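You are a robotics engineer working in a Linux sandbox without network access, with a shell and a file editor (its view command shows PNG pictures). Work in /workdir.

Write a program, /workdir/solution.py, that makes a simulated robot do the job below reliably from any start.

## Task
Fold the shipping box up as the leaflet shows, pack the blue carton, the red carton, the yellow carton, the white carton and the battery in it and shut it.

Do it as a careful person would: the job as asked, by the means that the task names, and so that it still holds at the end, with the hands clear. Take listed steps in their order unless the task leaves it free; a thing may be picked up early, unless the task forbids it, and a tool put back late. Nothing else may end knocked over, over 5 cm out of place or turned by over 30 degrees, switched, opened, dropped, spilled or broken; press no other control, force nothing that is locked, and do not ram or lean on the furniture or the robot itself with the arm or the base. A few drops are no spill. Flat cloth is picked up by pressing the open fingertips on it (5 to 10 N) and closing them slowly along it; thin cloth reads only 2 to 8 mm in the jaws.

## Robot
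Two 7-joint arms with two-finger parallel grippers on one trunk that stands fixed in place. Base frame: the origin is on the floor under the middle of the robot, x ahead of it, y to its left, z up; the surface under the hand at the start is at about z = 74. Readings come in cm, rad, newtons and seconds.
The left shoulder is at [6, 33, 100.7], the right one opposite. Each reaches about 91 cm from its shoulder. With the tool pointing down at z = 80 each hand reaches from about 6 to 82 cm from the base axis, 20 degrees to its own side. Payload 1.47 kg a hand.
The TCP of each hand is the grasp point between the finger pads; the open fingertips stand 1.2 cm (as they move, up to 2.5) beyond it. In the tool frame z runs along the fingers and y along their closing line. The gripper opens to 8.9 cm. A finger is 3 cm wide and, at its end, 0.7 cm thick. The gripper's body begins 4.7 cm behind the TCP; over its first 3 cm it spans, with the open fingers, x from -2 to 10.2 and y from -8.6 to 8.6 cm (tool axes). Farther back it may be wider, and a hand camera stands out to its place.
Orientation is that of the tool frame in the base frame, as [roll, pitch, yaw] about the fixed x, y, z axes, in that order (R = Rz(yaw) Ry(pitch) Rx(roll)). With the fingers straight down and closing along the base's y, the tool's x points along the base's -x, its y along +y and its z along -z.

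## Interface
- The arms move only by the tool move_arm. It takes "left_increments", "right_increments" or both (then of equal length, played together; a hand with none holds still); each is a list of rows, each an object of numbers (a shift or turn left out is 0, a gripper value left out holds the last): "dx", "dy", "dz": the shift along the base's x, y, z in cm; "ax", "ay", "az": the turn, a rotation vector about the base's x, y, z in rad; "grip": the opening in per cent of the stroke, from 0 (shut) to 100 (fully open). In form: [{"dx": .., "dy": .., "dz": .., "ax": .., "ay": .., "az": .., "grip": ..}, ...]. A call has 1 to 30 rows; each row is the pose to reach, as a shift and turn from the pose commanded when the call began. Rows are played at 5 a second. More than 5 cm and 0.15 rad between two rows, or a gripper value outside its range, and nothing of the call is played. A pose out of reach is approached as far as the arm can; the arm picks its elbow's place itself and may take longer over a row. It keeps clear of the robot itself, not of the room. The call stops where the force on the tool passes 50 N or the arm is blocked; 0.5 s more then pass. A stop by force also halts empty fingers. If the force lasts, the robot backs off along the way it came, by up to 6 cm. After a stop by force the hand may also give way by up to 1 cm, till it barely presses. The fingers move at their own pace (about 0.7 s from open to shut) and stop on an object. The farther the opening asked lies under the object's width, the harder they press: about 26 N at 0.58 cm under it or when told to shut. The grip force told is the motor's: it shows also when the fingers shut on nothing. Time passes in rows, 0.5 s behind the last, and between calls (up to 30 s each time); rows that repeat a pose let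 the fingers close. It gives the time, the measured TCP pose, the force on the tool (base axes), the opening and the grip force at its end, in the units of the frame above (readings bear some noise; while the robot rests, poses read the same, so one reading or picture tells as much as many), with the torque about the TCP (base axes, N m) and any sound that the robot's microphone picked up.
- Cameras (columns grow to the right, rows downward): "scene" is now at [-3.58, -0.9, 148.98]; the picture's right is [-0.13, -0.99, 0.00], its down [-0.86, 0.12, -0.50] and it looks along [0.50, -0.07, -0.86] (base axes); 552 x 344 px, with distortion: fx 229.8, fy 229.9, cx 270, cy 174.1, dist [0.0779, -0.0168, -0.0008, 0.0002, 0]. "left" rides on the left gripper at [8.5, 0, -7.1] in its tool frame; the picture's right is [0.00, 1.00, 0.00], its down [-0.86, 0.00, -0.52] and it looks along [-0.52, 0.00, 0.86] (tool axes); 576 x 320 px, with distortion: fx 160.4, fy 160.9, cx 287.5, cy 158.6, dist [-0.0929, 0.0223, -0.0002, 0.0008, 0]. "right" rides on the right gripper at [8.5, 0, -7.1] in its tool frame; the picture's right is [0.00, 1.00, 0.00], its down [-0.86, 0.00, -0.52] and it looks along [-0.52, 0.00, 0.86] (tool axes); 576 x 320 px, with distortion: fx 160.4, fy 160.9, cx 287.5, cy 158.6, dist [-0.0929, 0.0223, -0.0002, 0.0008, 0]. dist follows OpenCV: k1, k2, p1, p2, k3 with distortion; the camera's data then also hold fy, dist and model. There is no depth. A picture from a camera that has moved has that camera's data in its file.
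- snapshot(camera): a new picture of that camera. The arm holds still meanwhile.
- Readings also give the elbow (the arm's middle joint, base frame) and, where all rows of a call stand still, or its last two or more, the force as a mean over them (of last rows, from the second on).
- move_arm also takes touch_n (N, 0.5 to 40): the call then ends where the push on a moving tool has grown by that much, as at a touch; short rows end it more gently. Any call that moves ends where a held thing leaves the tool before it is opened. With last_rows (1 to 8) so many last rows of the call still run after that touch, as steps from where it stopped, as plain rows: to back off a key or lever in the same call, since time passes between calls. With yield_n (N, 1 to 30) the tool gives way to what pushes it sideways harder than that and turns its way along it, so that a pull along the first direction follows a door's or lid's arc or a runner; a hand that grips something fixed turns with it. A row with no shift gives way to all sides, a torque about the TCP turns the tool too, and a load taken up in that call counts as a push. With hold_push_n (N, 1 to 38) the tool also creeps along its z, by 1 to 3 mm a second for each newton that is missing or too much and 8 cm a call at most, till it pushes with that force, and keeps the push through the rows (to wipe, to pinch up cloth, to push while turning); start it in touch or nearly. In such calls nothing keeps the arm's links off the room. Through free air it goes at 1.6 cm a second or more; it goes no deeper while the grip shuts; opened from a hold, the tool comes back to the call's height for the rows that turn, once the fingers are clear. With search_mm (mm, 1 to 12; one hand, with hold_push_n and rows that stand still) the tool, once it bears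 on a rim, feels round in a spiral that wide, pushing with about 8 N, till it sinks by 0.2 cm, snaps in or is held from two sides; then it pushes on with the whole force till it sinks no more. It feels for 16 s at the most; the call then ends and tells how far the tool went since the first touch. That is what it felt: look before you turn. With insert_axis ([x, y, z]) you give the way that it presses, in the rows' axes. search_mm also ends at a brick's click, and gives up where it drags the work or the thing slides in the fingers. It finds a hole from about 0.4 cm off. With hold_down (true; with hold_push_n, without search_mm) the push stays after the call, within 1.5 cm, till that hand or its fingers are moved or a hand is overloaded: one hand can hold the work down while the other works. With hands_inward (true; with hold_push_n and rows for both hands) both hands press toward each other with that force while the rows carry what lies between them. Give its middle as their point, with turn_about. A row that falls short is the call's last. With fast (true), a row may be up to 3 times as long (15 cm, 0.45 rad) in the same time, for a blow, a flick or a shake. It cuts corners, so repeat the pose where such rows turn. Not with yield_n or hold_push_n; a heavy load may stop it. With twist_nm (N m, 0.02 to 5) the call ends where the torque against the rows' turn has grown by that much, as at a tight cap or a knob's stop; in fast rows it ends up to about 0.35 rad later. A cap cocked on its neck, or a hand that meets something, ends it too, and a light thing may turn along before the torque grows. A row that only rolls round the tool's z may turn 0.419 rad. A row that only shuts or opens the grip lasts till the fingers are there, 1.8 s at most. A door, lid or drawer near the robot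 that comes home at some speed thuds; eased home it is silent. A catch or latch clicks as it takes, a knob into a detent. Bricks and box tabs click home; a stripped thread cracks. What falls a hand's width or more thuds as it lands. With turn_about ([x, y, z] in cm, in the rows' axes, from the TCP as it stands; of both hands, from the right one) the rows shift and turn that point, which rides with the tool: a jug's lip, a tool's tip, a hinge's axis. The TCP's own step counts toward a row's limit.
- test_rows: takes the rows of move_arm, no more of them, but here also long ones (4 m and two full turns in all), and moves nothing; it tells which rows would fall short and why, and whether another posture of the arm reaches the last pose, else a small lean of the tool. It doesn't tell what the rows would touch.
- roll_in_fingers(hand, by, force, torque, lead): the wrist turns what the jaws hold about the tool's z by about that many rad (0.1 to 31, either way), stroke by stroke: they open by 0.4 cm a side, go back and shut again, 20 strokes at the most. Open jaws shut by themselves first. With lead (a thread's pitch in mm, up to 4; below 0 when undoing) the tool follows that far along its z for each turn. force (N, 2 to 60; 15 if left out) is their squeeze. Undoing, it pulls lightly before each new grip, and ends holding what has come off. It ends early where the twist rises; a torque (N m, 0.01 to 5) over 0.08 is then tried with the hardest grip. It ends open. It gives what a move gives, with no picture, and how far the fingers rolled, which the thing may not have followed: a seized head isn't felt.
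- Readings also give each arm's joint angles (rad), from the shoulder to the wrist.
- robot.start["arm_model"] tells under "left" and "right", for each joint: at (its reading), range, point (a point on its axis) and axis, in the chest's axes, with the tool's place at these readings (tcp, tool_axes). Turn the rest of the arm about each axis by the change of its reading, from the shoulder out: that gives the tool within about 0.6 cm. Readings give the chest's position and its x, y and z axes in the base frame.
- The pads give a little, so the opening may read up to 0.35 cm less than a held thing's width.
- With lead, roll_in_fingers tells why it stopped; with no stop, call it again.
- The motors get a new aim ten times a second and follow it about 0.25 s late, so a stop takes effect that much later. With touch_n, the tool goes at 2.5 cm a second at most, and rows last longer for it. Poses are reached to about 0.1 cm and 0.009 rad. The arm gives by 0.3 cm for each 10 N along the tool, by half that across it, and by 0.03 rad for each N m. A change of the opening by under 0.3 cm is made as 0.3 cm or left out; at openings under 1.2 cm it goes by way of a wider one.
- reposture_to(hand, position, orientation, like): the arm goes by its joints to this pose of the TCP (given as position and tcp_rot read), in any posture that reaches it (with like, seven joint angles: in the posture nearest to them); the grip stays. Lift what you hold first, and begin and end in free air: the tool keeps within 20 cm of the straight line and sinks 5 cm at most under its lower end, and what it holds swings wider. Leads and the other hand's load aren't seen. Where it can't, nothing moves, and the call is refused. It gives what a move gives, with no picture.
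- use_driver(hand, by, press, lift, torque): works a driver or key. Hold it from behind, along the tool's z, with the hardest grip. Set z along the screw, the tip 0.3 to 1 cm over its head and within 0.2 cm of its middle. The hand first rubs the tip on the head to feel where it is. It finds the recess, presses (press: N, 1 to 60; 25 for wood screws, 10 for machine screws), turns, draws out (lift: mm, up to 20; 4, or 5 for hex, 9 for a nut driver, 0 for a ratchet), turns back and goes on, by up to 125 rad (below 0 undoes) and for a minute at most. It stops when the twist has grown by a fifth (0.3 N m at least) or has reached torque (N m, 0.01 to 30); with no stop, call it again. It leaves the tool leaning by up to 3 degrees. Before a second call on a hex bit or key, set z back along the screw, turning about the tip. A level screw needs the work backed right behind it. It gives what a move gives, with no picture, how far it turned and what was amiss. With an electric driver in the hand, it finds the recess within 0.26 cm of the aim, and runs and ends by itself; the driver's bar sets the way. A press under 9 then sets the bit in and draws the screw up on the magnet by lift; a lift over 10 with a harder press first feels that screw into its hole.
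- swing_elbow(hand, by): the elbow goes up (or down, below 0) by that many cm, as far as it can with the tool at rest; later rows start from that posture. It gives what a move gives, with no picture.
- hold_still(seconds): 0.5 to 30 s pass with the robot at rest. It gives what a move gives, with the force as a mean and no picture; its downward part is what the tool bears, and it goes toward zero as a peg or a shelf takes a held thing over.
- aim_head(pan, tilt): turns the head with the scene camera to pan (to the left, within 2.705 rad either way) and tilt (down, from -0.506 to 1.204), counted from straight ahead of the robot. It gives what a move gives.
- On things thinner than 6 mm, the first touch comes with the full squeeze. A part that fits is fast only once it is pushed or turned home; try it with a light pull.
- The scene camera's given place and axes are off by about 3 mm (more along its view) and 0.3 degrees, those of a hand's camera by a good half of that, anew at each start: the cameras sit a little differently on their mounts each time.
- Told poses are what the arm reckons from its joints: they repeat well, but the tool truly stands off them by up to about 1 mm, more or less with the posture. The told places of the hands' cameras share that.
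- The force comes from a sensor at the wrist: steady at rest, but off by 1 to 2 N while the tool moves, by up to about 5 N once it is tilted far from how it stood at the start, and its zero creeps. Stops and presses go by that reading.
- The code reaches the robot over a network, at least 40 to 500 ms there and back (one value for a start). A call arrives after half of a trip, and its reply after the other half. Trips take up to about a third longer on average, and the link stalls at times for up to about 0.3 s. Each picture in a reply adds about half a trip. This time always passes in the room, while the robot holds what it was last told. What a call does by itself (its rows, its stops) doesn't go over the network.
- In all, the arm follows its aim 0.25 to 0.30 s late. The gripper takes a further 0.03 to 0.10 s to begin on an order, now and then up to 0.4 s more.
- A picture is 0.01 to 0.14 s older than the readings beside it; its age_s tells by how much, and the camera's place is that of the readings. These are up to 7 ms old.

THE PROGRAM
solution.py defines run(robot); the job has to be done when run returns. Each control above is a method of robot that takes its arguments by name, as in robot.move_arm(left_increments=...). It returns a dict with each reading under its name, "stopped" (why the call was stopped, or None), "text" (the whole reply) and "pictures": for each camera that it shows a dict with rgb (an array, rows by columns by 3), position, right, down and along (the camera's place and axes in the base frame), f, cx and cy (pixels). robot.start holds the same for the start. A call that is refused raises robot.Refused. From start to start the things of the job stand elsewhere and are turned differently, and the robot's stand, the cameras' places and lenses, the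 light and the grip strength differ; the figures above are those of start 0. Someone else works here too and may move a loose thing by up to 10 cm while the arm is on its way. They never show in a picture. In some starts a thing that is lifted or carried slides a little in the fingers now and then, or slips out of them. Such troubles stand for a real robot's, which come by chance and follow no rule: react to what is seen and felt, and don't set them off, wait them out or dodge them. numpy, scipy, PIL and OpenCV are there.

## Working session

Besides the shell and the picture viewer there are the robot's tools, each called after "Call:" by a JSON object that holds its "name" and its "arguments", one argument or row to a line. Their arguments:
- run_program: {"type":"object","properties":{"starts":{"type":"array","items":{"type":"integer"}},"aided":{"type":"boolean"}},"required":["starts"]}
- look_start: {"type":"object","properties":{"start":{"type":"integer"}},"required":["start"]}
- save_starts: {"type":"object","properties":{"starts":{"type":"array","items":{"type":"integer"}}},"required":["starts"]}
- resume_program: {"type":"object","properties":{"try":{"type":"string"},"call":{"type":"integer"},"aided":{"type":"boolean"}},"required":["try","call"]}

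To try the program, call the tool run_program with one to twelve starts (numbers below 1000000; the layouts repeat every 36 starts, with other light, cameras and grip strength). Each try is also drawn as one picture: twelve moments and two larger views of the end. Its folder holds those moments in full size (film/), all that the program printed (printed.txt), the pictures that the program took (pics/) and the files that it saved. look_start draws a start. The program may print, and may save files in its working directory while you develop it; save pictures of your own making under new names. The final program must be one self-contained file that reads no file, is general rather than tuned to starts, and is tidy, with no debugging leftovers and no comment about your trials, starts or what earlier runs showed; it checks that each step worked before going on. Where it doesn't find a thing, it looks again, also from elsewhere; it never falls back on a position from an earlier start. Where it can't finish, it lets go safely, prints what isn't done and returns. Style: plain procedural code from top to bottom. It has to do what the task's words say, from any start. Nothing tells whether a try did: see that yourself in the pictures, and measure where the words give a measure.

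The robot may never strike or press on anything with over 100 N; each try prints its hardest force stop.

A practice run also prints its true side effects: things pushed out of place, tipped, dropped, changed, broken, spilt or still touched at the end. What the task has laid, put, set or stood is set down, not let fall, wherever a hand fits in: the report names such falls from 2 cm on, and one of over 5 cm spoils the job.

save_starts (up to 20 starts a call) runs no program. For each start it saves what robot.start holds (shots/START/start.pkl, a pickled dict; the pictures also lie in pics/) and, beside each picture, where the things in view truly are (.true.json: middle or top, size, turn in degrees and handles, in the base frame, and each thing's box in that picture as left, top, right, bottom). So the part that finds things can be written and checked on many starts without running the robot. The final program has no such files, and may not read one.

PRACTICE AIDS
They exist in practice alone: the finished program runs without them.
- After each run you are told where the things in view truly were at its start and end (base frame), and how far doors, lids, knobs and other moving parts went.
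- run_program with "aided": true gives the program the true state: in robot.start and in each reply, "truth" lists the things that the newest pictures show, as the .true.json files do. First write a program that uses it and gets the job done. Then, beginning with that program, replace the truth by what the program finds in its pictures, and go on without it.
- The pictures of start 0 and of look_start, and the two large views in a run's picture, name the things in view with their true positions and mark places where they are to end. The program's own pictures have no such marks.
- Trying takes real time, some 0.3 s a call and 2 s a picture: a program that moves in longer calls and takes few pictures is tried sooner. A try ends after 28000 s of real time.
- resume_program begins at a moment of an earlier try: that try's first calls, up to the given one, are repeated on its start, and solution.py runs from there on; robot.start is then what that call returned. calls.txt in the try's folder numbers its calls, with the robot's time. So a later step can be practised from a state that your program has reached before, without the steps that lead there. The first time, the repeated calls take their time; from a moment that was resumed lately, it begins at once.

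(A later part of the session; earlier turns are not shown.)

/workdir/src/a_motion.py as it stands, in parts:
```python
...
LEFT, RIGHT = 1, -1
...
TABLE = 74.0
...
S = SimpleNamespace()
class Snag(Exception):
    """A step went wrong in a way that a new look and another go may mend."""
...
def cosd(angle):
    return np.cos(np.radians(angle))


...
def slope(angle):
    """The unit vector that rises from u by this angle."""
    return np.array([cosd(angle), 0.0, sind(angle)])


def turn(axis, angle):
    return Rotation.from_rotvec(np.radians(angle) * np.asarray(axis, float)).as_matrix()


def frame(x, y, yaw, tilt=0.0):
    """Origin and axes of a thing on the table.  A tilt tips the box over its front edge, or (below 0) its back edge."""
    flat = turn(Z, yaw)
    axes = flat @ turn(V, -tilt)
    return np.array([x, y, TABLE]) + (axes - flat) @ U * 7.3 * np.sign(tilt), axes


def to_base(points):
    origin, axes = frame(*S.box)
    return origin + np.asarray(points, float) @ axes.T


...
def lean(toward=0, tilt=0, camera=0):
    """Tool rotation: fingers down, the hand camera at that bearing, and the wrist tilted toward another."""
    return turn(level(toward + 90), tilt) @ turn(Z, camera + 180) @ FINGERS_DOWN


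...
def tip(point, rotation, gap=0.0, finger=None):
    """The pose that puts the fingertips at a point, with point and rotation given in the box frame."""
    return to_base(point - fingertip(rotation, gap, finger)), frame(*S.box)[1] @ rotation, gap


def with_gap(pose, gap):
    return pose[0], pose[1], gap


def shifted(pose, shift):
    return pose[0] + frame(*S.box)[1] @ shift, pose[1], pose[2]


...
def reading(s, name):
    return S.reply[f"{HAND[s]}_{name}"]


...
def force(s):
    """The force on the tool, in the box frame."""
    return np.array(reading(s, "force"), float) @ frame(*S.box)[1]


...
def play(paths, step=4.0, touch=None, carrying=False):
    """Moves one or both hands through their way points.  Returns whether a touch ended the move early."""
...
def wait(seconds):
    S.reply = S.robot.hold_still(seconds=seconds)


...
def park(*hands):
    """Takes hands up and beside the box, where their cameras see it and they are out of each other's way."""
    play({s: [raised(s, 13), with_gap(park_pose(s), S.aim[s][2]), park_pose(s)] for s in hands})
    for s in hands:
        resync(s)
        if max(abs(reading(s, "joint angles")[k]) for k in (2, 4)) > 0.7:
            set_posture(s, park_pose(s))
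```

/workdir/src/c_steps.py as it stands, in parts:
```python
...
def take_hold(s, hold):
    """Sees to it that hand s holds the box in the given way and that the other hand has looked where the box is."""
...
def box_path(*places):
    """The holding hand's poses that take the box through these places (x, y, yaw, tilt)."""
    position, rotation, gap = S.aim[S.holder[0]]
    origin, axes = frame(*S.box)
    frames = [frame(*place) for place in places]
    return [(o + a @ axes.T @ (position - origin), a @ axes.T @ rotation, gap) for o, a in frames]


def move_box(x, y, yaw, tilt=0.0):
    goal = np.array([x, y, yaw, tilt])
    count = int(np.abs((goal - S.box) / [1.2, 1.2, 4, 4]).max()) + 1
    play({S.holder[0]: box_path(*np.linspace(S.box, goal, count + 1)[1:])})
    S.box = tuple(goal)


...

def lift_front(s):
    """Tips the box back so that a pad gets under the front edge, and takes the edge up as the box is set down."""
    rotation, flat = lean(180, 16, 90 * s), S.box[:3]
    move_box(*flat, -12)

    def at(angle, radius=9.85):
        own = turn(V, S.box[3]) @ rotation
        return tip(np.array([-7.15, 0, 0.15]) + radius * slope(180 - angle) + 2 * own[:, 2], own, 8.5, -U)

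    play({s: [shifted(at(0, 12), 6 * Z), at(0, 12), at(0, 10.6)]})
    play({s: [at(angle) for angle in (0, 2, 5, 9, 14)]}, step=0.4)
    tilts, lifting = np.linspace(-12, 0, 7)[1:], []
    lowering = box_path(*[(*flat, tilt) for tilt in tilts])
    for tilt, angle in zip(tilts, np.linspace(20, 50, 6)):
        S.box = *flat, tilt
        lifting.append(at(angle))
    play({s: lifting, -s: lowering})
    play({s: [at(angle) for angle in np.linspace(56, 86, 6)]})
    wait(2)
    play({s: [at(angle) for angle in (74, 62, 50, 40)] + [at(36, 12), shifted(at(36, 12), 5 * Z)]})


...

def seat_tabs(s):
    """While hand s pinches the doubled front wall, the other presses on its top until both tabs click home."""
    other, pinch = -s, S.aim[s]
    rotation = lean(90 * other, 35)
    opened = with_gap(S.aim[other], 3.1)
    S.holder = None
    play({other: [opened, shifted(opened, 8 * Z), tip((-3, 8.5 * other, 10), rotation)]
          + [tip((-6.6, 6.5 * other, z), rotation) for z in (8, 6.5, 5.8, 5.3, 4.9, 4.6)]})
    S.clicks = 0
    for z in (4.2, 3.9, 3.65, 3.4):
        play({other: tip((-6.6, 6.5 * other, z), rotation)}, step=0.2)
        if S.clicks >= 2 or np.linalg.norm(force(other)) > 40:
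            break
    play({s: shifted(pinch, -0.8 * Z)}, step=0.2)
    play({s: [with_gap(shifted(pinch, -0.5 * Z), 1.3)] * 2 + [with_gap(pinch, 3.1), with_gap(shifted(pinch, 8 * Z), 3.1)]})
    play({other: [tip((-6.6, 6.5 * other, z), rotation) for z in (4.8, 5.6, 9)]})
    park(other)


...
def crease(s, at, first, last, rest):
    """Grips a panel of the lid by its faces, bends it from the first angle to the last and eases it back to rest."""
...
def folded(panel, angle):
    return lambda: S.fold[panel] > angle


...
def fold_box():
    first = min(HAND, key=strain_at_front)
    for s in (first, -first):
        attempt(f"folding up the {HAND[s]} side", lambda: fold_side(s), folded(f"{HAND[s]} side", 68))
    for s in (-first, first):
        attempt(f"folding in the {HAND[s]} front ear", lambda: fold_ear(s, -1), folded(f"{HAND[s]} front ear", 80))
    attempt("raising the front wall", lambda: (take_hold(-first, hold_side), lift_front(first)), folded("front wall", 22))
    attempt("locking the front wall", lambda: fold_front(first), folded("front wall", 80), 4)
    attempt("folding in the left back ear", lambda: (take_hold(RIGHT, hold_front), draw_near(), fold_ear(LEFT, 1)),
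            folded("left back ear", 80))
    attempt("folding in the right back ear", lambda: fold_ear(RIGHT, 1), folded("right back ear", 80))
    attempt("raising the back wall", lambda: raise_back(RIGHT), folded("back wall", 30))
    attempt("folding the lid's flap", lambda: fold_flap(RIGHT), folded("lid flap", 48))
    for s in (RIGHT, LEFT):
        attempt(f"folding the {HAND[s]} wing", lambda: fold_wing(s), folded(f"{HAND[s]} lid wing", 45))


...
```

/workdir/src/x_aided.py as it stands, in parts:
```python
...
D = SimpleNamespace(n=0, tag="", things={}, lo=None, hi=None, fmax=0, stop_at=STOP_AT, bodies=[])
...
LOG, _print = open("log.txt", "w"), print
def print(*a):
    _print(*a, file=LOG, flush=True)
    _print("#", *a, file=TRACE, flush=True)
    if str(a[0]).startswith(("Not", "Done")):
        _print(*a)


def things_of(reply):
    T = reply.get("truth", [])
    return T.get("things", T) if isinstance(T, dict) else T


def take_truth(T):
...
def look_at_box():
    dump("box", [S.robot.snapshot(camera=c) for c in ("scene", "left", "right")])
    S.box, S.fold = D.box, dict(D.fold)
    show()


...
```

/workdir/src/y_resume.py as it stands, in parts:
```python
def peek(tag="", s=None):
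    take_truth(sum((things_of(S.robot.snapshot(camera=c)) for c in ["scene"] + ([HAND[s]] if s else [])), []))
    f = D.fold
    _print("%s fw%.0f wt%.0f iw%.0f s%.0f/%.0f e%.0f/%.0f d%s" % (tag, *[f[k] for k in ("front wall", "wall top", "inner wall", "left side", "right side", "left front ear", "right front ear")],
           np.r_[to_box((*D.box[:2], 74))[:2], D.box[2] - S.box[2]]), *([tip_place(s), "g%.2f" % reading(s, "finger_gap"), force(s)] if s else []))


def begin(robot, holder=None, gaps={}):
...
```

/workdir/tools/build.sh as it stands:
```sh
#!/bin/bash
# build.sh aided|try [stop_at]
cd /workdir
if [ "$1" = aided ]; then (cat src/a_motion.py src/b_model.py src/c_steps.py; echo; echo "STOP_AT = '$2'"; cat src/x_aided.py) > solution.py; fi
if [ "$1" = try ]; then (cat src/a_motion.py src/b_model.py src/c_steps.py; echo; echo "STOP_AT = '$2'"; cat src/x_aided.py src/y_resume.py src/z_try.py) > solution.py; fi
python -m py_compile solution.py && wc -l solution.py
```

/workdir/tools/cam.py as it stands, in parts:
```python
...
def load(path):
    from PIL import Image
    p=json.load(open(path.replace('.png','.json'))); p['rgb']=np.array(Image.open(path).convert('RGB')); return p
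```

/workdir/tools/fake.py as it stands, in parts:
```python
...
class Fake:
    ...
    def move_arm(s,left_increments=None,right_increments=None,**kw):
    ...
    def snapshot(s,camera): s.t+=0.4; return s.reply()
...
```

```bash
cd /workdir; cat >> src/y_resume.py <<'EOF'


def middles(*names):
    T = sum((things_of(S.robot.snapshot(camera=c)) for c in ("scene", "left", "right")), [])
    take_truth(T)
    flat = frame(*S.box[:3])
    out = {}
    for t in T:
        if t["name"][13:] in names or t["name"] in names:
            out[t["name"][13:]] = (np.array(t["centre"]) - flat[0]) @ flat[1]
    _print(S.box[3], out, "bw%.0f fw%.0f" % (D.fold["back wall"], D.fold["front wall"]), force(S.holder[0]))
EOF
cat > src/z_try.py <<'EOF'


def trial(robot):
    s = RIGHT
    begin(robot, (LEFT, hold_side))
    flat = S.box[:3]
    for tilt in (0, -6, -12, -16, -20, -10, 0):
        move_box(*flat, tilt)
        middles("inner wall", "front wall", "shipping box", "lid")
    r = robot.move_arm(right_increments=[{"dz": 0.2}] * 3)
    _print([k for k in r if "force" in k])
EOF
tools/build.sh try; grep -n "" runs/045_start13/calls.txt | sed -n 74,80p | cut -c1-150
```

```text
1244 solution.py
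74:74 143.2 s move_arm
75:75 146.9 s move_arm
76:76 147.0 s snapshot
77:77 147.2 s snapshot
78:78 147.4 s snapshot
79:79 148.9 s move_arm
80:80 152.5 s move_arm
```

Call:
{"name": "resume_program", "arguments": {
  "try": "045_start13",
  "call": 78,
  "aided": true
}}

```text
start 13: the program ran to its end; ended at 162 s after 33 calls; force stops 0; side effects: order box left side is still touched; picture: runs/048_start13/film.png
truly, at the start (base frame, cm): shipping box middle [54.5, -14.2, 74.1], turned -75.0 degrees; carton middle [61.2, -41.0, 75.0], turned -42.0 degrees; shipping box inside top [54.7, -14.2, 74.3], turned -75.0 degrees; carton middle [77.7, 9.6, 75.0], turned -151.0 degrees; carton middle [67.1, -30.2, 74.9], turned -7.0 degrees; carton middle [50.5, 21.8, 75.0], turned -37.0 degrees; battery middle [65.1, 15.4, 74.8], turned 43.0 degrees; polish bottle middle [44.2, 27.0, 78.4], turned -90.0 degrees; shipping box left side middle [51.5, -3.0, 74.1], turned to 0.0 degrees (shut 90.0, open 0.0); shipping box right front ear middle [48.1, -27.9, 74.1], turned to -0.0 degrees (shut 90.0, open 0.0); shipping box right side middle [57.5, -25.4, 74.1], turned to 0.0 degrees (shut 90.0, open 0.0); shipping box left front ear middle [42.1, -5.6, 74.1], turned to -0.0 degrees (shut 90.0, open 0.0); oil bottle middle [44.2, 33.5, 77.8], turned -90.0 degrees; pick tin middle [37.2, 30.5, 75.4], turned -90.0 degrees; shipping box left back ear middle [60.7, -0.6, 74.1], turned to 0.0 degrees (shut 90.0, open 0.0); shipping box right back ear middle [66.7, -22.9, 74.1], turned to 0.0 degrees (shut 90.0, open 0.0)
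truly, at the end (base frame, cm): shipping box middle [54.6, -14.8, 74.3], turned -76.0 degrees; carton middle [61.2, -41.0, 75.0], turned -42.0 degrees; shipping box inside top [54.7, -14.7, 74.4], turned -76.0 degrees; carton middle [77.7, 9.6, 75.0], turned -151.0 degrees; carton middle [67.1, -30.2, 74.9], turned -7.0 degrees; carton middle [50.5, 21.8, 75.0], turned -37.0 degrees; battery middle [65.1, 15.4, 74.8], turned 43.0 degrees; shipping box left side middle [52.3, -6.0, 76.7], turned to 91.3 degrees (shut 90.0, open 0.0); shipping box left back ear middle [61.6, -3.6, 76.8], turned to -0.3 degrees (shut 90.0, open 0.0); shipping box left front ear middle [46.7, -10.4, 76.5], turned to 95.0 degrees (shut 90.0, open 0.0); shipping box back wall middle [63.9, -12.4, 74.4], turned to -1.2 degrees (shut 90.0, open 0.0); shipping box front wall middle [45.3, -17.1, 74.2], turned to 1.2 degrees (shut 90.0, open 0.0); shipping box left lid wing middle [70.4, 0.0, 74.3], turned to 0.1 degrees (shut 90.0, open 0.0); shipping box wall top middle [42.6, -17.8, 74.2], turned to 0.0 degrees (shut 90.0, open 0.0); shipping box right front ear middle [49.8, -22.9, 77.1], turned to 95.2 degrees (shut 90.0, open 0.0); shipping box lid middle [72.6, -10.2, 74.3], turned to -0.3 degrees (shut 90.0, open 0.0)
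truly, parts that move: shipping box left side turns from 90 (shut) to 0 (open) degrees: 0 at the start, 0 to 134.3 on the way, 91.3 at the end; shipping box right front ear turns from 90 (shut) to 0 (open) degrees: -0 at the start, -1.8 to 166.5 on the way, 95.2 at the end; shipping box right side turns from 90 (shut) to 0 (open) degrees: 0 at the start, 0 to 135.2 on the way, 79.1 at the end; shipping box left front ear turns from 90 (shut) to 0 (open) degrees: -0 at the start, -0.3 to 166.2 on the way, 95 at the end; shipping box left back ear turns from 90 (shut) to 0 (open) degrees: 0 at the start, -0.3 to 0.2 on the way, -0.3 at the end; shipping box right back ear turns from 90 (shut) to 0 (open) degrees: 0 at the start, -1.8 to 0.1 on the way, -1.2 at the end; shipping box left lid wing turns from 90 (shut) to 0 (open) degrees: 0 at the start, 0 to 0.1 on the way, 0.1 at the end; shipping box back wall turns from 90 (shut) to 0 (open) degrees: -0 at the start, -1.2 to 2.5 on the way, -1.2 at the end
0.0 {'': array([0. , 0. , 0.1]), 'front wall': array([-9.6,  0. ,  0.2]), 'lid': array([18.6, -0.1,  0.2])} bw0 fw0 [-0.8  2.2  4.5]
-6.0 {'': array([ 0.2, -0. ,  0.9]), 'front wall': array([-9.4, -0. ,  1.6]), 'lid': array([18.7, -0.1,  0.1])} bw2 fw0 [-2.   1.1  4.7]
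-12.0 {'': array([ 0.3, -0.1,  1.5]), 'front wall': array([-9.2, -0.1,  2.8]), 'lid': array([18.8, -0.2,  0.1])} bw2 fw0 [-0.4 -0.5  3.1]
-16.0 {'': array([ 0.4, -0.1,  1.9]), 'front wall': array([-9.1, -0. ,  3.4]), 'lid': array([18.8, -0.2,  0.1])} bw2 fw0 [-3.7  0.7  4.1]
-20.0 {'': array([ 0.5, -0. ,  2.3]), 'front wall': array([-8.9,  0. ,  4.2]), 'lid': array([18.9, -0.2,  0.1])} bw2 fw0 [-2.  -0.1  3.5]
-10.0 {'': array([0.2, 0.1, 0.6]), 'front wall': array([-9.3,  0.2,  1. ]), 'lid': array([18.9,  0. ,  0.4])} bw2 fw0 [ 0.1 -0.   0. ]
0.0 {'': array([ 0.2, -0. ,  0.3]), 'front wall': array([-9.4, -0. ,  0.2]), 'lid': array([18.7, -0. ,  0.3])} bw-1 fw1 [1.2 0.  3.8]
['left_force', 'left_mean force', 'left_gripper_force', 'right_force', 'right_mean force', 'right_gripper_force']
```

```bash
cd /workdir; python - <<'EOF'
p='src/a_motion.py'
t=open(p).read()
old=t[t.index('def frame(x, y, yaw'):t.index('def to_base')]
new='''def frame(x, y, yaw, tilt=0.0):
    """Origin and axes of a thing on the table.  A tilt tips the box over its front edge, or (below 0) the lid's crease."""
    flat = turn(Z, yaw)
    axes = flat @ turn(V, -tilt)
    return np.array([x, y, TABLE]) + (axes - flat) @ U * (7.3 if tilt > 0 else -12.0), axes


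'''
t=t.replace(old,new)
open(p,'w').write(t)
p='src/c_steps.py'
t=open(p).read()
old=t[t.index('def lift_front'):t.index('def seat_tabs')]
new='''def top_hinge(wall, top=0):
    """The crease between the wall's top and the inner wall, with the front wall and its top at these angles."""
    return np.array([-7.15, 0, 0.15]) + 4.82 * slope(180 - wall) + 0.69 * slope(180 - wall - top)


def lift_front(s):
    """Tips the box back so that a pad gets under the front edge, and takes the edge up as the box is set down."""
    take_hold(-s, hold_side)
    flat = S.box[:3]
    move_box(*flat, -10)

    def at(angle, radius=10.1):
        rotation = turn(V, S.box[3]) @ lean(180, min(18, 90 - angle), 90 * s)
        edge = np.array([-7.15, 0, 0.15]) + radius * slope(180 - angle)
        return tip(edge + 2 * rotation[:, 2], rotation, 6, -U)

    play({s: [shifted(at(-9, 13), 8 * Z), at(-9, 13)]})
    play({s: [at(angle) for angle in (-9, -5, -1, 3, 7, 11, 15)]}, step=1)
    tilts, lifting = np.linspace(-10, 0, 6)[1:], []
    lowering = box_path(*[(*flat, tilt) for tilt in tilts])
    for tilt, angle in zip(tilts, np.linspace(22, 50, 5)):
        S.box = *flat, tilt
        lifting.append(at(angle))
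    play({s: lifting, -s: lowering})
    play({s: [at(angle) for angle in (56, 62, 68, 74)] + [at(80, 9.8), at(87, 9.5)]})
    crease_inner_wall(s)


def crease_inner_wall(s):
    """Grips the raised inner wall and takes the front wall down again under it, which sets the crease between them."""
    def at(wall, bend, gap=0, up=0):
        rotation = lean(180, 90 - wall - bend, 90 * s)
        point = top_hinge(wall) + (2 + up) * slope(180 - wall - bend) + 0.15 * slope(270 - wall - bend) * (gap > 0)
        return tip(point, rotation, gap, -U if up == 0 else None)

    play({s: [at(87, 0, gap) for gap in (6, 0.8, 0, 0)]})
    peek("gripped", s)
    if not 0.1 < reading(s, "finger_gap") < 0.7:
        raise Snag("the inner wall is not between the fingers")
    for ks in ((0.1, 0.2, 0.3), (0.4, 0.5, 0.6), (0.7, 0.8, 0.9, 1)):
        play({s: [at(87 - 79 * k, 102 * k) for k in ks]})
        peek("bending", s)
    wait(2)
    play({s: [at(8 + 34 * k, 102 - 50 * k) for k in np.linspace(0.2, 1, 5)]})
    peek("neutral", s)
    play({s: [at(42, 52, 3, 0.1)] * 2 + [at(42, 52, 3, 6)]})
    peek("rest", s)


def fold_front(s):
    """Pushes the front wall upright, rolls its inner half over the ears and presses the tabs into the floor."""
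    take_hold(-s, hold_side)
    camera, v = 90 * s, 1.5 * s
    wall0, bend0 = S.fold["front wall"], S.fold["wall top"] + S.fold["inner wall"]

    def over(wall, bend, off=0.0, up=0.0):
        """The inner finger takes the inner wall round, and the outer one comes down behind the front wall."""
        angle, tilt = wall + bend - 90, np.interp(bend, [100, 160], [18, 0])
        point = (top_hinge(wall, np.interp(bend, [90, 180], [12, 55])) + 3.2 * slope(90 - angle) + v * V + up * Z
                 + (0.15 + off + max(0, 0.7 * cosd(angle + tilt))) * slope(180 - angle))
        gap = (point[0] - np.interp(bend, [85, 115], [-8.8, -7.3])) / cosd(tilt) if wall == 90 else 5.2
        return tip(point, lean(180, tilt, camera), gap, U)

    play({s: [over(wall0, bend0, 1.5, 6), over(wall0, bend0, 1.5)]})
    peek("before", s)
    for ks in ((0, 0.1, 0.2, 0.3), (0.4, 0.5, 0.6), (0.7, 0.8, 0.9, 1)):
        play({s: [over(wall0 + (90 - wall0) * k, bend0 + (80 - bend0) * k) for k in ks]})
        peek("raising", s)
    for first in (85, 105, 125, 145, 165):
        play({s: [over(90, bend) for bend in range(first, first + 20, 5)]})
        peek(first + 15, s)
        if np.linalg.norm(force(s)) > 18:
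            raise Snag("the inner wall jams")
    pinch = tip((-6.8, v, 1.9), lean(camera=camera))
    play({s: [pinch] * 3})
    peek("pinch", s)
    if not 0.7 < reading(s, "finger_gap") < 1.25:
        raise Snag("the inner wall is not down against the front wall")
    seat_tabs(s)
    peek("seated", s)


'''
t=t.replace(old,new)
t=t.replace('''lambda: (take_hold(-first, hold_side), lift_front(first)), folded("front wall", 22))''','''lambda: lift_front(first), folded("inner wall", 30))''')
open(p,'w').write(t)
EOF
cat > src/z_try.py <<'EOF'


def trial(robot):
    s = RIGHT
    begin(robot, (LEFT, hold_side))
    lift_front(s)
    park(s)
    look_at_box()
    fold_front(s)
    _print(S.clicks)
EOF
tools/build.sh try
```

```text
1269 solution.py
```

Call:
{"name": "resume_program", "arguments": {
  "try": "045_start13",
  "call": 78,
  "aided": true
}}

```text
start 13: the program ran to its end; ended at 192 s after 50 calls; force stops 0; side effects: order box inner is still touched; order box left side is still touched; picture: runs/049_start13/film.png
truly, at the start (base frame, cm): shipping box middle [54.5, -14.2, 74.1], turned -75.0 degrees; carton middle [61.2, -41.0, 75.0], turned -42.0 degrees; shipping box inside top [54.7, -14.2, 74.3], turned -75.0 degrees; carton middle [77.7, 9.6, 75.0], turned -151.0 degrees; carton middle [67.1, -30.2, 74.9], turned -7.0 degrees; carton middle [50.5, 21.8, 75.0], turned -37.0 degrees; battery middle [65.1, 15.4, 74.8], turned 43.0 degrees; polish bottle middle [44.2, 27.0, 78.4], turned -90.0 degrees; shipping box left side middle [51.5, -3.0, 74.1], turned to 0.0 degrees (shut 90.0, open 0.0); shipping box right front ear middle [48.1, -27.9, 74.1], turned to -0.0 degrees (shut 90.0, open 0.0); shipping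 box right side middle [57.5, -25.4, 74.1], turned to 0.0 degrees (shut 90.0, open 0.0); shipping box left front ear middle [42.1, -5.6, 74.1], turned to -0.0 degrees (shut 90.0, open 0.0); oil bottle middle [44.2, 33.5, 77.8], turned -90.0 degrees; pick tin middle [37.2, 30.5, 75.4], turned -90.0 degrees; shipping box left back ear middle [60.7, -0.6, 74.1], turned to 0.0 degrees (shut 90.0, open 0.0); shipping box right back ear middle [66.7, -22.9, 74.1], turned to 0.0 degrees (shut 90.0, open 0.0)
truly, at the end (base frame, cm): shipping box middle [54.4, -14.9, 74.1], turned -76.0 degrees; carton middle [61.2, -41.0, 75.0], turned -42.0 degrees; shipping box inside top [54.6, -14.8, 74.3], turned -76.0 degrees; carton middle [77.7, 9.6, 75.0], turned -151.0 degrees; carton middle [67.1, -30.2, 74.9], turned -7.0 degrees; carton middle [50.5, 21.8, 75.0], turned -37.0 degrees; battery middle [65.1, 15.4, 74.8], turned 43.0 degrees; shipping box wall top middle [47.7, -16.6, 79.3], turned to 7.9 degrees (shut 90.0, open 0.0); shipping box inner wall middle [49.9, -16.0, 79.0], turned to 95.8 degrees (shut 90.0, open 0.0); shipping box left side middle [52.2, -6.0, 76.6], turned to 90.8 degrees (shut 90.0, open 0.0); shipping box front wall middle [47.5, -16.6, 76.6], turned to 91.4 degrees (shut 90.0, open 0.0); shipping box right front ear middle [50.0, -22.8, 76.9], turned to 100.8 degrees (shut 90.0, open 0.0); shipping box left back ear middle [61.4, -3.7, 76.5], turned to -0.3 degrees (shut 90.0, open 0.0); shipping box left front ear middle [47.4, -10.0, 76.5], turned to 113.4 degrees (shut 90.0, open 0.0); shipping box right side middle [56.7, -24.0, 76.5], turned to 82.9 degrees (shut 90.0, open 0.0); shipping box back wall middle [63.7, -12.6, 74.1], turned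 to 0.0 degrees (shut 90.0, open 0.0)
truly, parts that move: shipping box left side turns from 90 (shut) to 0 (open) degrees: 0 at the start, 0 to 91.5 on the way, 90.8 at the end; shipping box right front ear turns from 90 (shut) to 0 (open) degrees: -0 at the start, -0 to 101.9 on the way, 100.8 at the end; shipping box right side turns from 90 (shut) to 0 (open) degrees: 0 at the start, 0 to 82.9 on the way, 82.9 at the end; shipping box left front ear turns from 90 (shut) to 0 (open) degrees: -0 at the start, -0 to 119.5 on the way, 113.4 at the end; shipping box left back ear turns from 90 (shut) to 0 (open) degrees: 0 at the start, -0.3 to 0 on the way, -0.3 at the end; shipping box right back ear turns from 90 (shut) to 0 (open) degrees: 0 at the start, 0 to 0 on the way, 0 at the end; shipping box back wall turns from 90 (shut) to 0 (open) degrees: 0 at the start, 0 to 2.5 on the way, 0 at the end; shipping box front wall turns from 90 (shut) to 0 (open) degrees: 0 at the start, -4.7 to 91.5 on the way, 91.4 at the end
gripped fw84 wt2 iw1 s91/79 e95/95 d[ 0.2 -0.   0. ] [-7.6 -0.   7.6] g0.32 [-1.5 -0.1  0.1]
bending fw63 wt14 iw16 s91/79 e95/95 d[-0.  -0.1  0. ] [-9.4 -0.   7.1] g0.28 [ 1.5 -0.5  2.4]
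bending fw38 wt14 iw48 s91/79 e95/95 d[-0.  -0.1  0. ] [-11.   -0.    5.6] g0.28 [ 0.3 -1.7  3.7]
bending fw7 wt11 iw92 s91/79 e95/95 d[-0.  -0.1  0. ] [-12.   -0.    2.8] g0.28 [ 0.5 -0.5  3.3]
neutral fw41 wt2 iw52 s91/79 e95/95 d[-0.  -0.1  0. ] [-11.1  -0.    5.7] g0.28 [-1.4 -1.3  0.5]
rest fw32 wt2 iw50 s91/79 e95/95 d[-0.  -0.1  0. ] [-10.8  -0.   11.8] g2.96 [ 0.1 -0.2  0. ]
before fw32 wt1 iw50 s91/79 e95/95 d[0. 0. 0.] [-17.   -1.4   5.2] g5.20 [0.1 0.1 0.4]
raising fw52 wt1 iw55 s91/79 e95/95 d[0. 0. 0.] [-12.7  -1.5   6.8] g5.20 [-0.5 -0.2  0.2]
raising fw66 wt4 iw64 s91/79 e95/95 d[0. 0. 0.] [-9.7 -1.4  7. ] g5.20 [-1.1 -0.4  0.7]
raising fw88 wt6 iw75 s91/79 e95/95 d[0. 0. 0.] [-6.3 -1.4  5.6] g5.20 [-0.8 -0.1  1.8]
100 fw89 wt8 iw88 s91/80 e95/99 d[0. 0. 0.] [-5.8 -1.4  4.6] g4.48 [0.  0.2 4.5]
120 fw92 wt8 iw93 s91/82 e118/102 d[0. 0. 0.] [-5.3 -1.4  4.6] g3.69 [-3.2 -0.7 19. ]
Traceback (most recent call last):
  File "solution.py", line 1246, in run
    trial(robot)
    ~~~~~^^^^^^^
  File "solution.py", line 1268, in trial
    fold_front(s)
    ~~~~~~~~~~^^^
  File "solution.py", line 645, in fold_front
    raise Snag("the inner wall jams")
<run_path>.Snag: the inner wall jams
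```

```bash
cd /workdir; python - <<'EOF'
p='src/c_steps.py'
t=open(p).read()
t=t.replace('''np.interp(bend, [85, 115], [-8.8, -7.3])) / cosd(tilt) if wall == 90 else 5.2''','''np.interp(bend, [85, 115, 150, 180], [-9, -8, -7.9, -7.5])) / cosd(tilt) if wall >= 86 else 5.2''')
t=t.replace('''over(wall0 + (90 - wall0) * k,''','''over(wall0 + (86 - wall0) * k,''')
t=t.replace('''[over(90, bend) for bend in range(first, first + 20, 5)]''','''[over(np.interp(bend, [130, 180], [86, 90]), bend) for bend in range(first, first + 20, 5)]''')
t=t.replace('''        peek("bending", s)\n''','').replace('''    peek("gripped", s)\n''','').replace('''    peek("neutral", s)\n''','').replace('''        peek("raising", s)\n''','').replace('''    peek("before", s)\n''','')
open(p,'w').write(t)
EOF
tools/build.sh try
```

```text
1264 solution.py
```

Call:
{"name": "resume_program", "arguments": {
  "try": "045_start13",
  "call": 78,
  "aided": true
}}

```text
start 13: the program ran to its end; ended at 199 s after 44 calls; force stops 0; side effects: order box front is still touched; order box inner is still touched; order box left side is still touched; picture: runs/050_start13/film.png
truly, at the start (base frame, cm): shipping box middle [54.5, -14.2, 74.1], turned -75.0 degrees; carton middle [61.2, -41.0, 75.0], turned -42.0 degrees; shipping box inside top [54.7, -14.2, 74.3], turned -75.0 degrees; carton middle [77.7, 9.6, 75.0], turned -151.0 degrees; carton middle [67.1, -30.2, 74.9], turned -7.0 degrees; carton middle [50.5, 21.8, 75.0], turned -37.0 degrees; battery middle [65.1, 15.4, 74.8], turned 43.0 degrees; polish bottle middle [44.2, 27.0, 78.4], turned -90.0 degrees; shipping box left side middle [51.5, -3.0, 74.1], turned to 0.0 degrees (shut 90.0, open 0.0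); shipping box right front ear middle [48.1, -27.9, 74.1], turned to -0.0 degrees (shut 90.0, open 0.0); shipping box right side middle [57.5, -25.4, 74.1], turned to 0.0 degrees (shut 90.0, open 0.0); shipping box left front ear middle [42.1, -5.6, 74.1], turned to -0.0 degrees (shut 90.0, open 0.0); oil bottle middle [44.2, 33.5, 77.8], turned -90.0 degrees; pick tin middle [37.2, 30.5, 75.4], turned -90.0 degrees; shipping box left back ear middle [60.7, -0.6, 74.1], turned to 0.0 degrees (shut 90.0, open 0.0); shipping box right back ear middle [66.7, -22.9, 74.1], turned to 0.0 degrees (shut 90.0, open 0.0)
truly, at the end (base frame, cm): shipping box middle [54.2, -15.0, 74.1], turned -77.0 degrees; carton middle [61.2, -41.0, 75.0], turned -42.0 degrees; shipping box inside top [54.4, -14.9, 74.3], turned -77.0 degrees; carton middle [77.7, 9.6, 75.0], turned -151.0 degrees; carton middle [50.5, 21.8, 75.0], turned -37.0 degrees; battery middle [65.1, 15.4, 74.8], turned 43.0 degrees; shipping box wall top middle [47.5, -16.6, 79.3], turned to 27.8 degrees (shut 90.0, open 0.0); shipping box inner wall middle [48.3, -16.4, 77.3], turned to 133.3 degrees (shut 90.0, open 0.0); shipping box left side middle [52.1, -6.1, 76.6], turned to 91.2 degrees (shut 90.0, open 0.0); shipping box front wall middle [47.3, -16.6, 76.6], turned to 90.6 degrees (shut 90.0, open 0.0); shipping box right front ear middle [49.0, -22.6, 76.6], turned to 90.0 degrees (shut 90.0, open 0.0); shipping box left back ear middle [61.3, -3.9, 76.5], turned to -0.3 degrees (shut 90.0, open 0.0); shipping box left front ear middle [46.1, -10.5, 76.5], turned to 90.1 degrees (shut 90.0, open 0.0); shipping box right side middle [56.3, -23.9, 76.6], turned to 89.7 degrees (shut 90.0, open 0.0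); shipping box back wall middle [63.5, -12.7, 74.1], turned to 0.0 degrees (shut 90.0, open 0.0); shipping box left lid wing middle [70.2, -0.3, 74.2], turned to 0.7 degrees (shut 90.0, open 0.0)
truly, parts that move: shipping box left side turns from 90 (shut) to 0 (open) degrees: 0 at the start, 0 to 91.6 on the way, 91.2 at the end; shipping box right front ear turns from 90 (shut) to 0 (open) degrees: -0 at the start, -0 to 103.5 on the way, 90 at the end; shipping box right side turns from 90 (shut) to 0 (open) degrees: 0 at the start, 0 to 89.7 on the way, 89.7 at the end; shipping box left front ear turns from 90 (shut) to 0 (open) degrees: -0 at the start, -0 to 95.1 on the way, 90.1 at the end; shipping box left back ear turns from 90 (shut) to 0 (open) degrees: 0 at the start, -0.3 to 0 on the way, -0.3 at the end; shipping box right back ear turns from 90 (shut) to 0 (open) degrees: 0 at the start, 0 to 0 on the way, 0 at the end; shipping box back wall turns from 90 (shut) to 0 (open) degrees: 0 at the start, 0 to 2.4 on the way, 0 at the end; shipping box front wall turns from 90 (shut) to 0 (open) degrees: 0 at the start, -4.1 to 90.6 on the way, 90.6 at the end
rest fw32 wt2 iw50 s91/0 e95/95 d[-0.  -0.1  0. ] [-10.9  -0.   11.8] g2.96 [-0.1 -0.2  0.2]
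100 fw84 wt8 iw89 s91/79 e95/96 d[0. 0. 0.] [-6.3 -1.5  4.8] g4.64 [-0.3  0.6  3.7]
120 fw90 wt8 iw92 s91/82 e95/103 d[0. 0. 0.] [-5.6 -1.5  4.6] g3.92 [ 4.9  0.1 11.8]
140 fw86 wt10 iw121 s91/88 e94/89 d[0. 0. 0.] [-6.2 -1.5  3.3] g3.25 [2.7 0.7 3.8]
160 fw90 wt10 iw137 s91/89 e91/90 d[-0.2  0.  -1. ] [-6.5 -1.5  2.8] g2.32 [ 2.  -0.1  3.9]
180 fw91 wt20 iw136 s91/90 e90/90 d[-0.2 -0.  -1. ] [-6.6 -1.5  2.6] g1.80 [3.1 0.8 9.8]
pinch fw91 wt27 iw133 s91/90 e90/90 d[-0.2 -0.  -1. ] [-6.7 -1.5  2.5] g1.64 [-2.3  0.2 15.4]
Traceback (most recent call last):
  File "solution.py", line 1241, in run
    trial(robot)
    ~~~~~^^^^^^^
  File "solution.py", line 1263, in trial
    fold_front(s)
    ~~~~~~~~~~^^^
  File "solution.py", line 645, in fold_front
    raise Snag("the inner wall is not down against the front wall")
<run_path>.Snag: the inner wall is not down against the front wall
```

```bash
cd /workdir; python - <<'EOF'
p='src/c_steps.py'
t=open(p).read()
old=t[t.index('    def over(wall, bend, off'):t.index('def seat_tabs')]
new='''    def over(wall, bend, off=0.0, up=0.0):
        """The inner finger takes the inner wall round, and the outer one comes down behind the front wall."""
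        angle = wall + bend - 90
        point = (top_hinge(wall, 10) + 3.2 * slope(90 - angle) + v * V + up * Z
                 + (0.15 + off + max(0, 0.7 * cosd(angle + 17))) * slope(180 - angle))
        behind = np.interp(bend, [80, 115, 145, 160], [-9, -8, -7.9, -7.5])
        return tip(point, lean(180, 17, camera), (point[0] - behind) / cosd(17) if wall >= 86 else 5.2, U)

    def pinch(tilt):
        return with_gap(tip((-7.3, v, 1.9), lean(180, tilt, camera), 0.96 + tilt / 30, -U), 0)

    play({s: [over(wall0, bend0, 1.5, 6), over(wall0, bend0, 1.5)]
          + [over(wall, bend) for wall, bend in np.linspace((wall0, bend0), (86, 80), 10)]})
    for first in (85, 105, 125, 145):
        play({s: [over(np.interp(bend, [135, 160], [86, 89]), bend) for bend in range(first, first + 20, 5)]})
        peek(first + 15, s)
        if np.linalg.norm(force(s)) > 25:
            raise Snag("the inner wall jams")
    # Righting the shut fingers takes the inner wall down along the ears, which turns the wall's top over.
    for tilts in ((17, 17, 17), (14, 11, 8), (5, 2, 0, 0)):
        play({s: [pinch(tilt) for tilt in tilts]})
        peek("pinch", s)
    if not 0.7 < reading(s, "finger_gap") < 1.25:
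        raise Snag("the inner wall is not down against the front wall")
    seat_tabs(s)
    peek("seated", s)


'''
t=t.replace(old,new)
open(p,'w').write(t)
EOF
tools/build.sh try
```

```text
1267 solution.py
```

Call:
{"name": "resume_program", "arguments": {
  "try": "045_start13",
  "call": 78,
  "aided": true
}}

```text
start 13: the program ran to its end; ended at 215 s after 56 calls; force stops 0; side effects: none; picture: runs/051_start13/film.png
truly, at the start (base frame, cm): shipping box middle [54.5, -14.2, 74.1], turned -75.0 degrees; carton middle [61.2, -41.0, 75.0], turned -42.0 degrees; shipping box inside top [54.7, -14.2, 74.3], turned -75.0 degrees; carton middle [77.7, 9.6, 75.0], turned -151.0 degrees; carton middle [67.1, -30.2, 74.9], turned -7.0 degrees; carton middle [50.5, 21.8, 75.0], turned -37.0 degrees; battery middle [65.1, 15.4, 74.8], turned 43.0 degrees; polish bottle middle [44.2, 27.0, 78.4], turned -90.0 degrees; shipping box left side middle [51.5, -3.0, 74.1], turned to 0.0 degrees (shut 90.0, open 0.0); shipping box right front ear middle [48.1, -27.9, 74.1], turned to -0.0 degrees (shut 90.0, open 0.0); shipping box right side middle [57.5, -25.4, 74.1], turned to 0.0 degrees (shut 90.0, open 0.0); shipping box left front ear middle [42.1, -5.6, 74.1], turned to -0.0 degrees (shut 90.0, open 0.0); oil bottle middle [44.2, 33.5, 77.8], turned -90.0 degrees; pick tin middle [37.2, 30.5, 75.4], turned -90.0 degrees; shipping box left back ear middle [60.7, -0.6, 74.1], turned to 0.0 degrees (shut 90.0, open 0.0); shipping box right back ear middle [66.7, -22.9, 74.1], turned to 0.0 degrees (shut 90.0, open 0.0)
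truly, at the end (base frame, cm): shipping box middle [54.4, -15.0, 74.2], turned -76.0 degrees; carton middle [61.2, -41.0, 75.0], turned -42.0 degrees; shipping box inside top [54.6, -15.0, 74.3], turned -76.0 degrees; carton middle [77.7, 9.6, 75.0], turned -151.0 degrees; carton middle [67.1, -30.2, 74.9], turned -7.0 degrees; carton middle [50.5, 21.8, 75.0], turned -37.0 degrees; battery middle [65.1, 15.4, 74.8], turned 43.0 degrees; shipping box wall top middle [47.8, -16.6, 79.0], turned to 86.5 degrees (shut 90.0, open 0.0); shipping box inner wall middle [48.1, -16.5, 76.6], turned to 92.7 degrees (shut 90.0, open 0.0); shipping box front wall middle [47.4, -16.7, 76.6], turned to 89.4 degrees (shut 90.0, open 0.0); shipping box right front ear middle [49.2, -22.7, 76.5], turned to 89.6 degrees (shut 90.0, open 0.0); shipping box left front ear middle [46.3, -10.6, 76.5], turned to 89.6 degrees (shut 90.0, open 0.0); shipping box right side middle [56.6, -23.9, 76.6], turned to 90.2 degrees (shut 90.0, open 0.0); shipping box left side middle [52.3, -6.2, 76.6], turned to 91.2 degrees (shut 90.0, open 0.0); shipping box back wall middle [63.7, -12.8, 74.2], turned to -0.1 degrees (shut 90.0, open 0.0); shipping box right back ear middle [65.8, -21.7, 76.6], turned to -1.1 degrees (shut 90.0, open 0.0)
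truly, parts that move: shipping box left side turns from 90 (shut) to 0 (open) degrees: 0 at the start, 0 to 91.7 on the way, 91.2 at the end; shipping box right front ear turns from 90 (shut) to 0 (open) degrees: -0 at the start, -0 to 101.8 on the way, 89.6 at the end; shipping box right side turns from 90 (shut) to 0 (open) degrees: 0 at the start, 0 to 90.3 on the way, 90.2 at the end; shipping box left front ear turns from 90 (shut) to 0 (open) degrees: -0 at the start, -0 to 95.1 on the way, 89.6 at the end; shipping box left back ear turns from 90 (shut) to 0 (open) degrees: 0 at the start, -0.3 to 0 on the way, -0.3 at the end; shipping box right back ear turns from 90 (shut) to 0 (open) degrees: 0 at the start, -1.2 to 0 on the way, -1.1 at the end; shipping box back wall turns from 90 (shut) to 0 (open) degrees: 0 at the start, -0.1 to 2.5 on the way, -0.1 at the end; shipping box front wall turns from 90 (shut) to 0 (open) degrees: 0 at the start, -3.9 to 90.7 on the way, 89.4 at the end
rest fw32 wt2 iw50 s91/0 e95/95 d[-0.  -0.1  0. ] [-10.9   0.   11.9] g2.96 [ 0.3 -0.2  0.4]
100 fw85 wt8 iw88 s91/79 e95/95 d[0. 0. 0.] [-6.3 -1.5  4.9] g4.32 [ 0.2 -0.4  3.2]
120 fw90 wt8 iw91 s91/81 e95/102 d[0. 0. 0.] [-5.6 -1.4  4.6] g3.80 [ 4.6 -1.3 12.2]
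140 fw86 wt9 iw121 s91/88 e94/89 d[-0.1 -0.1  0. ] [-6.2 -1.5  3.2] g3.00 [ 3.3 -0.7  4.3]
160 fw90 wt12 iw138 s91/89 e91/90 d[-0.1 -0.1 -1. ] [-6.5 -1.5  2.7] g1.96 [2.3 0.1 6.3]
pinch fw91 wt20 iw137 s91/90 e90/90 d[-0.1 -0.1 -1. ] [-6.5 -1.5  2.6] g1.76 [-4.9  1.6 18.1]
pinch fw91 wt41 iw129 s91/90 e90/90 d[-0.1 -0.1  0. ] [-6.7 -1.5  2.4] g1.32 [-4.9  0.1 13.4]
pinch fw91 wt57 iw122 s91/90 e90/90 d[-0.  -0.1  0. ] [-6.9 -1.5  2.2] g0.92 [-3.1 -0.5 10.7]
seated fw89 wt86 iw93 s91/90 e90/90 d[-0.  -0.1  0. ] [-6.8 -1.5  9.9] g3.12 [-0.2 -0.3  0.4]
2
```

```bash
cd /workdir; python - <<'EOF'
p='src/c_steps.py'
t=open(p).read()
old=t[t.index('def lift_front'):t.index('def seat_tabs')]
new='''def lift_front(s):
    """Raises the front wall by its free edge.  If it lies flat, the box is tipped back so that a pad gets under that."""
    take_hold(-s, hold_side)
    place, start = S.box[:3], S.fold["front wall"] + (S.fold["wall top"] + S.fold["inner wall"]) / 2

    def at(angle, radius=10.1):
        rotation = turn(V, S.box[3]) @ lean(180, min(18, 90 - angle), 90 * s)
        edge = np.array([-7.15, 0, 0.15]) + radius * slope(180 - angle)
        return tip(edge + 2 * rotation[:, 2], rotation, 8.5, -U)

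    if start < 25:
        move_box(*place, -10)
        play({s: [shifted(at(start - 8, 13), 8 * Z), at(start - 8, 13)]})
        play({s: [at(angle) for angle in np.linspace(start - 8, 25, 9)]}, step=1)
        tilts, lifting = np.linspace(-10, 0, 6)[1:], []
        lowering = box_path(*[(*place, tilt) for tilt in tilts])
        for tilt, angle in zip(tilts, np.linspace(30, 50, 5)):
            S.box = *place, tilt
            lifting.append(at(angle))
        play({s: lifting, -s: lowering})
    else:
        start = min(start, 60) - 10
        play({s: [shifted(at(start, 13), 8 * Z), at(start, 13)] + [at(angle) for angle in np.linspace(start, 50, 6)]})
    play({s: [at(angle) for angle in (56, 62, 68, 74)] + [at(80, 9.8), at(87, 9.5)]})
    crease_inner_wall(s)


def crease_inner_wall(s):
    """Grips the raised inner wall and takes the front wall down again under it, which sets the crease between them."""
    def at(wall, bend, gap=0, up=0):
        point = top_hinge(wall) + (2 + up) * slope(180 - wall - bend)
        return tip(point, lean(180, 90 - wall - bend, 90 * s), gap, -U if gap > 3 else None)

    play({s: [at(87, 0, gap) for gap in (8.5, 3.1, 0.8, 0, 0)]})
    if not 0.1 < reading(s, "finger_gap") < 0.7:
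        raise Snag("the inner wall is not between the fingers")
    play({s: [at(*angles) for angles in np.linspace((87, 0), (8, 102), 11)]})
    wait(2)
    play({s: [at(*angles) for angles in np.linspace((8, 102), (38, 52), 6)] + [at(38, 52, 3), at(38, 52, 3, 6)]})


def fold_front(s):
    """Pushes the front wall upright, rolls its inner half over the ears and presses the tabs into the floor."""
    take_hold(-s, hold_side)
    camera, v = 90 * s, 1.5 * s
    start = min(S.fold["front wall"], 86), min(S.fold["wall top"] + S.fold["inner wall"], 140)
    upright = 86, max(80, start[1])

    def over(wall, bend, off=0.0, up=0.0):
        """The inner finger takes the inner wall round, and the outer one comes down behind the front wall."""
        angle = wall + bend - 90
        point = (top_hinge(wall, 10) + 3.2 * slope(90 - angle) + v * V + up * Z
                 + (0.15 + off + max(0, 0.7 * cosd(angle + 17))) * slope(180 - angle))
        behind = top_hinge(wall)[0] - np.interp(bend, [80, 115, 145, 160], [1.5, 0.5, 0.45, 0.25]) - off
        return tip(point, lean(180, 17, camera), min(8.5, (point[0] - behind) / cosd(17)), U)

    def pinch(tilt):
        return with_gap(tip((-7.3, v, 1.9), lean(180, tilt, camera), 0.96 + tilt / 30, -U), 0)

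    play({s: [over(*start, 1.5, 6), over(*start, 1.5)] + [over(*angles) for angles in np.linspace(start, upright, 10)]})
    for bends in np.split(np.linspace(upright[1], 160, 17)[1:], 2):
        play({s: [over(np.interp(bend, [135, 160], [86, 89]), bend) for bend in bends]})
        if np.linalg.norm(force(s)) > 25:
            raise Snag("the inner wall jams")
    # Righting the shut fingers takes the inner wall down along the ears, which turns the wall's top over.
    play({s: [pinch(tilt) for tilt in (17, 17, 17, 17, 14, 11, 8, 5, 2, 0, -2, 0, 0)]})
    if not 0.7 < reading(s, "finger_gap") < 1.25:
        raise Snag("the inner wall is not down against the front wall")
    seat_tabs(s)


'''
t=t.replace(old,new)
open(p,'w').write(t)
EOF
tools/build.sh aided ""; cat tools/lay.py | head -30; python - <<'EOF'
import json,glob
for n in range(36):
    T=[]
    for f in glob.glob('/workdir/shots/%d/**/*.true.json'%n,recursive=True):
        t=json.load(open(f)); T+= t.get('things',t) if isinstance(t,dict) else t
    b=[t for t in T if t['name']=='shipping box'][0]
    print(n,'(%.0f,%.0f,%.0f)'%(b['centre'][0],b['centre'][1],(b['yaw']+90+180)%360-180),end='; ')
EOF
```

```text
1212 solution.py
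import json,numpy as np
LAY={}
for s in range(36):
    T={}
    for c in ['scene','left','right']:
        d=json.load(open(f'/workdir/shots/{s}/pics/000_{c}.true.json'))
        for t in d['things']: T[(t['name'],tuple(t.get('centre',t.get('top'))))]=t
    L=list(T.values()); b=[t for t in L if t['name']=='shipping box']
    LAY[s]=dict(box=(b[0]['centre'][0],b[0]['centre'][1],(b[0]['yaw']+90+180)%360-180) if b else None,
      items=[t for t in L if t['name'] in('carton','battery')],other=[t for t in L if t['name'] not in('carton','battery') and 'shipping' not in t['name']])
if __name__=='__main__':
    for s,l in LAY.items():
        if not l['box']: print(s,None); continue
        x,y,a=l['box']; c,si=np.cos(np.radians(a)),np.sin(np.radians(a))
        f=lambda t:((t['centre'][0]-x)*c+(t['centre'][1]-y)*si,-(t['centre'][0]-x)*si+(t['centre'][1]-y)*c)
        print('%2d (%.0f,%3.0f,%3.0f)'%(s,x,y,a),' '.join('%s(%3.0f,%3.0f)'%(('%.0f'%t['size'][0]),*f(t)) for t in l['items']),'|',' '.join('%s(%.0f,%.0f)'%(t['name'][:3],*f(t)) for t in l['other'] if abs(f(t)[1])<38))
0 (50,-1,-20); 1 (39,-0,15); 2 (41,-1,28); 3 (48,-8,-9); 4 (50,6,-6); 5 (58,-2,2); 6 (49,8,-10); 7 (50,9,29); 8 (44,0,2); 9 (56,6,-20); 10 (52,-1,-20); 11 (58,-2,-1); 12 (45,8,-3); 13 (54,-14,15); 14 (52,-3,-18); 15 (54,9,21); 16 (61,-20,-8); 17 (51,6,-12); 18 (57,-4,-28); 19 (57,8,-9); 20 (45,-12,-10); 21 (47,8,-20); 22 (46,-0,19); 23 (49,-4,1); 24 (50,-12,2); 25 (51,-5,-39); 26 (43,-6,-5); 27 (46,-1,-3); 28 (58,0,1); 29 (46,4,-9); 30 (46,-5,-1); 31 (48,-5,19); 32 (45,-10,15); 33 (56,-8,16); 34 (50,6,-34); 35 (56,6,-32); 
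```

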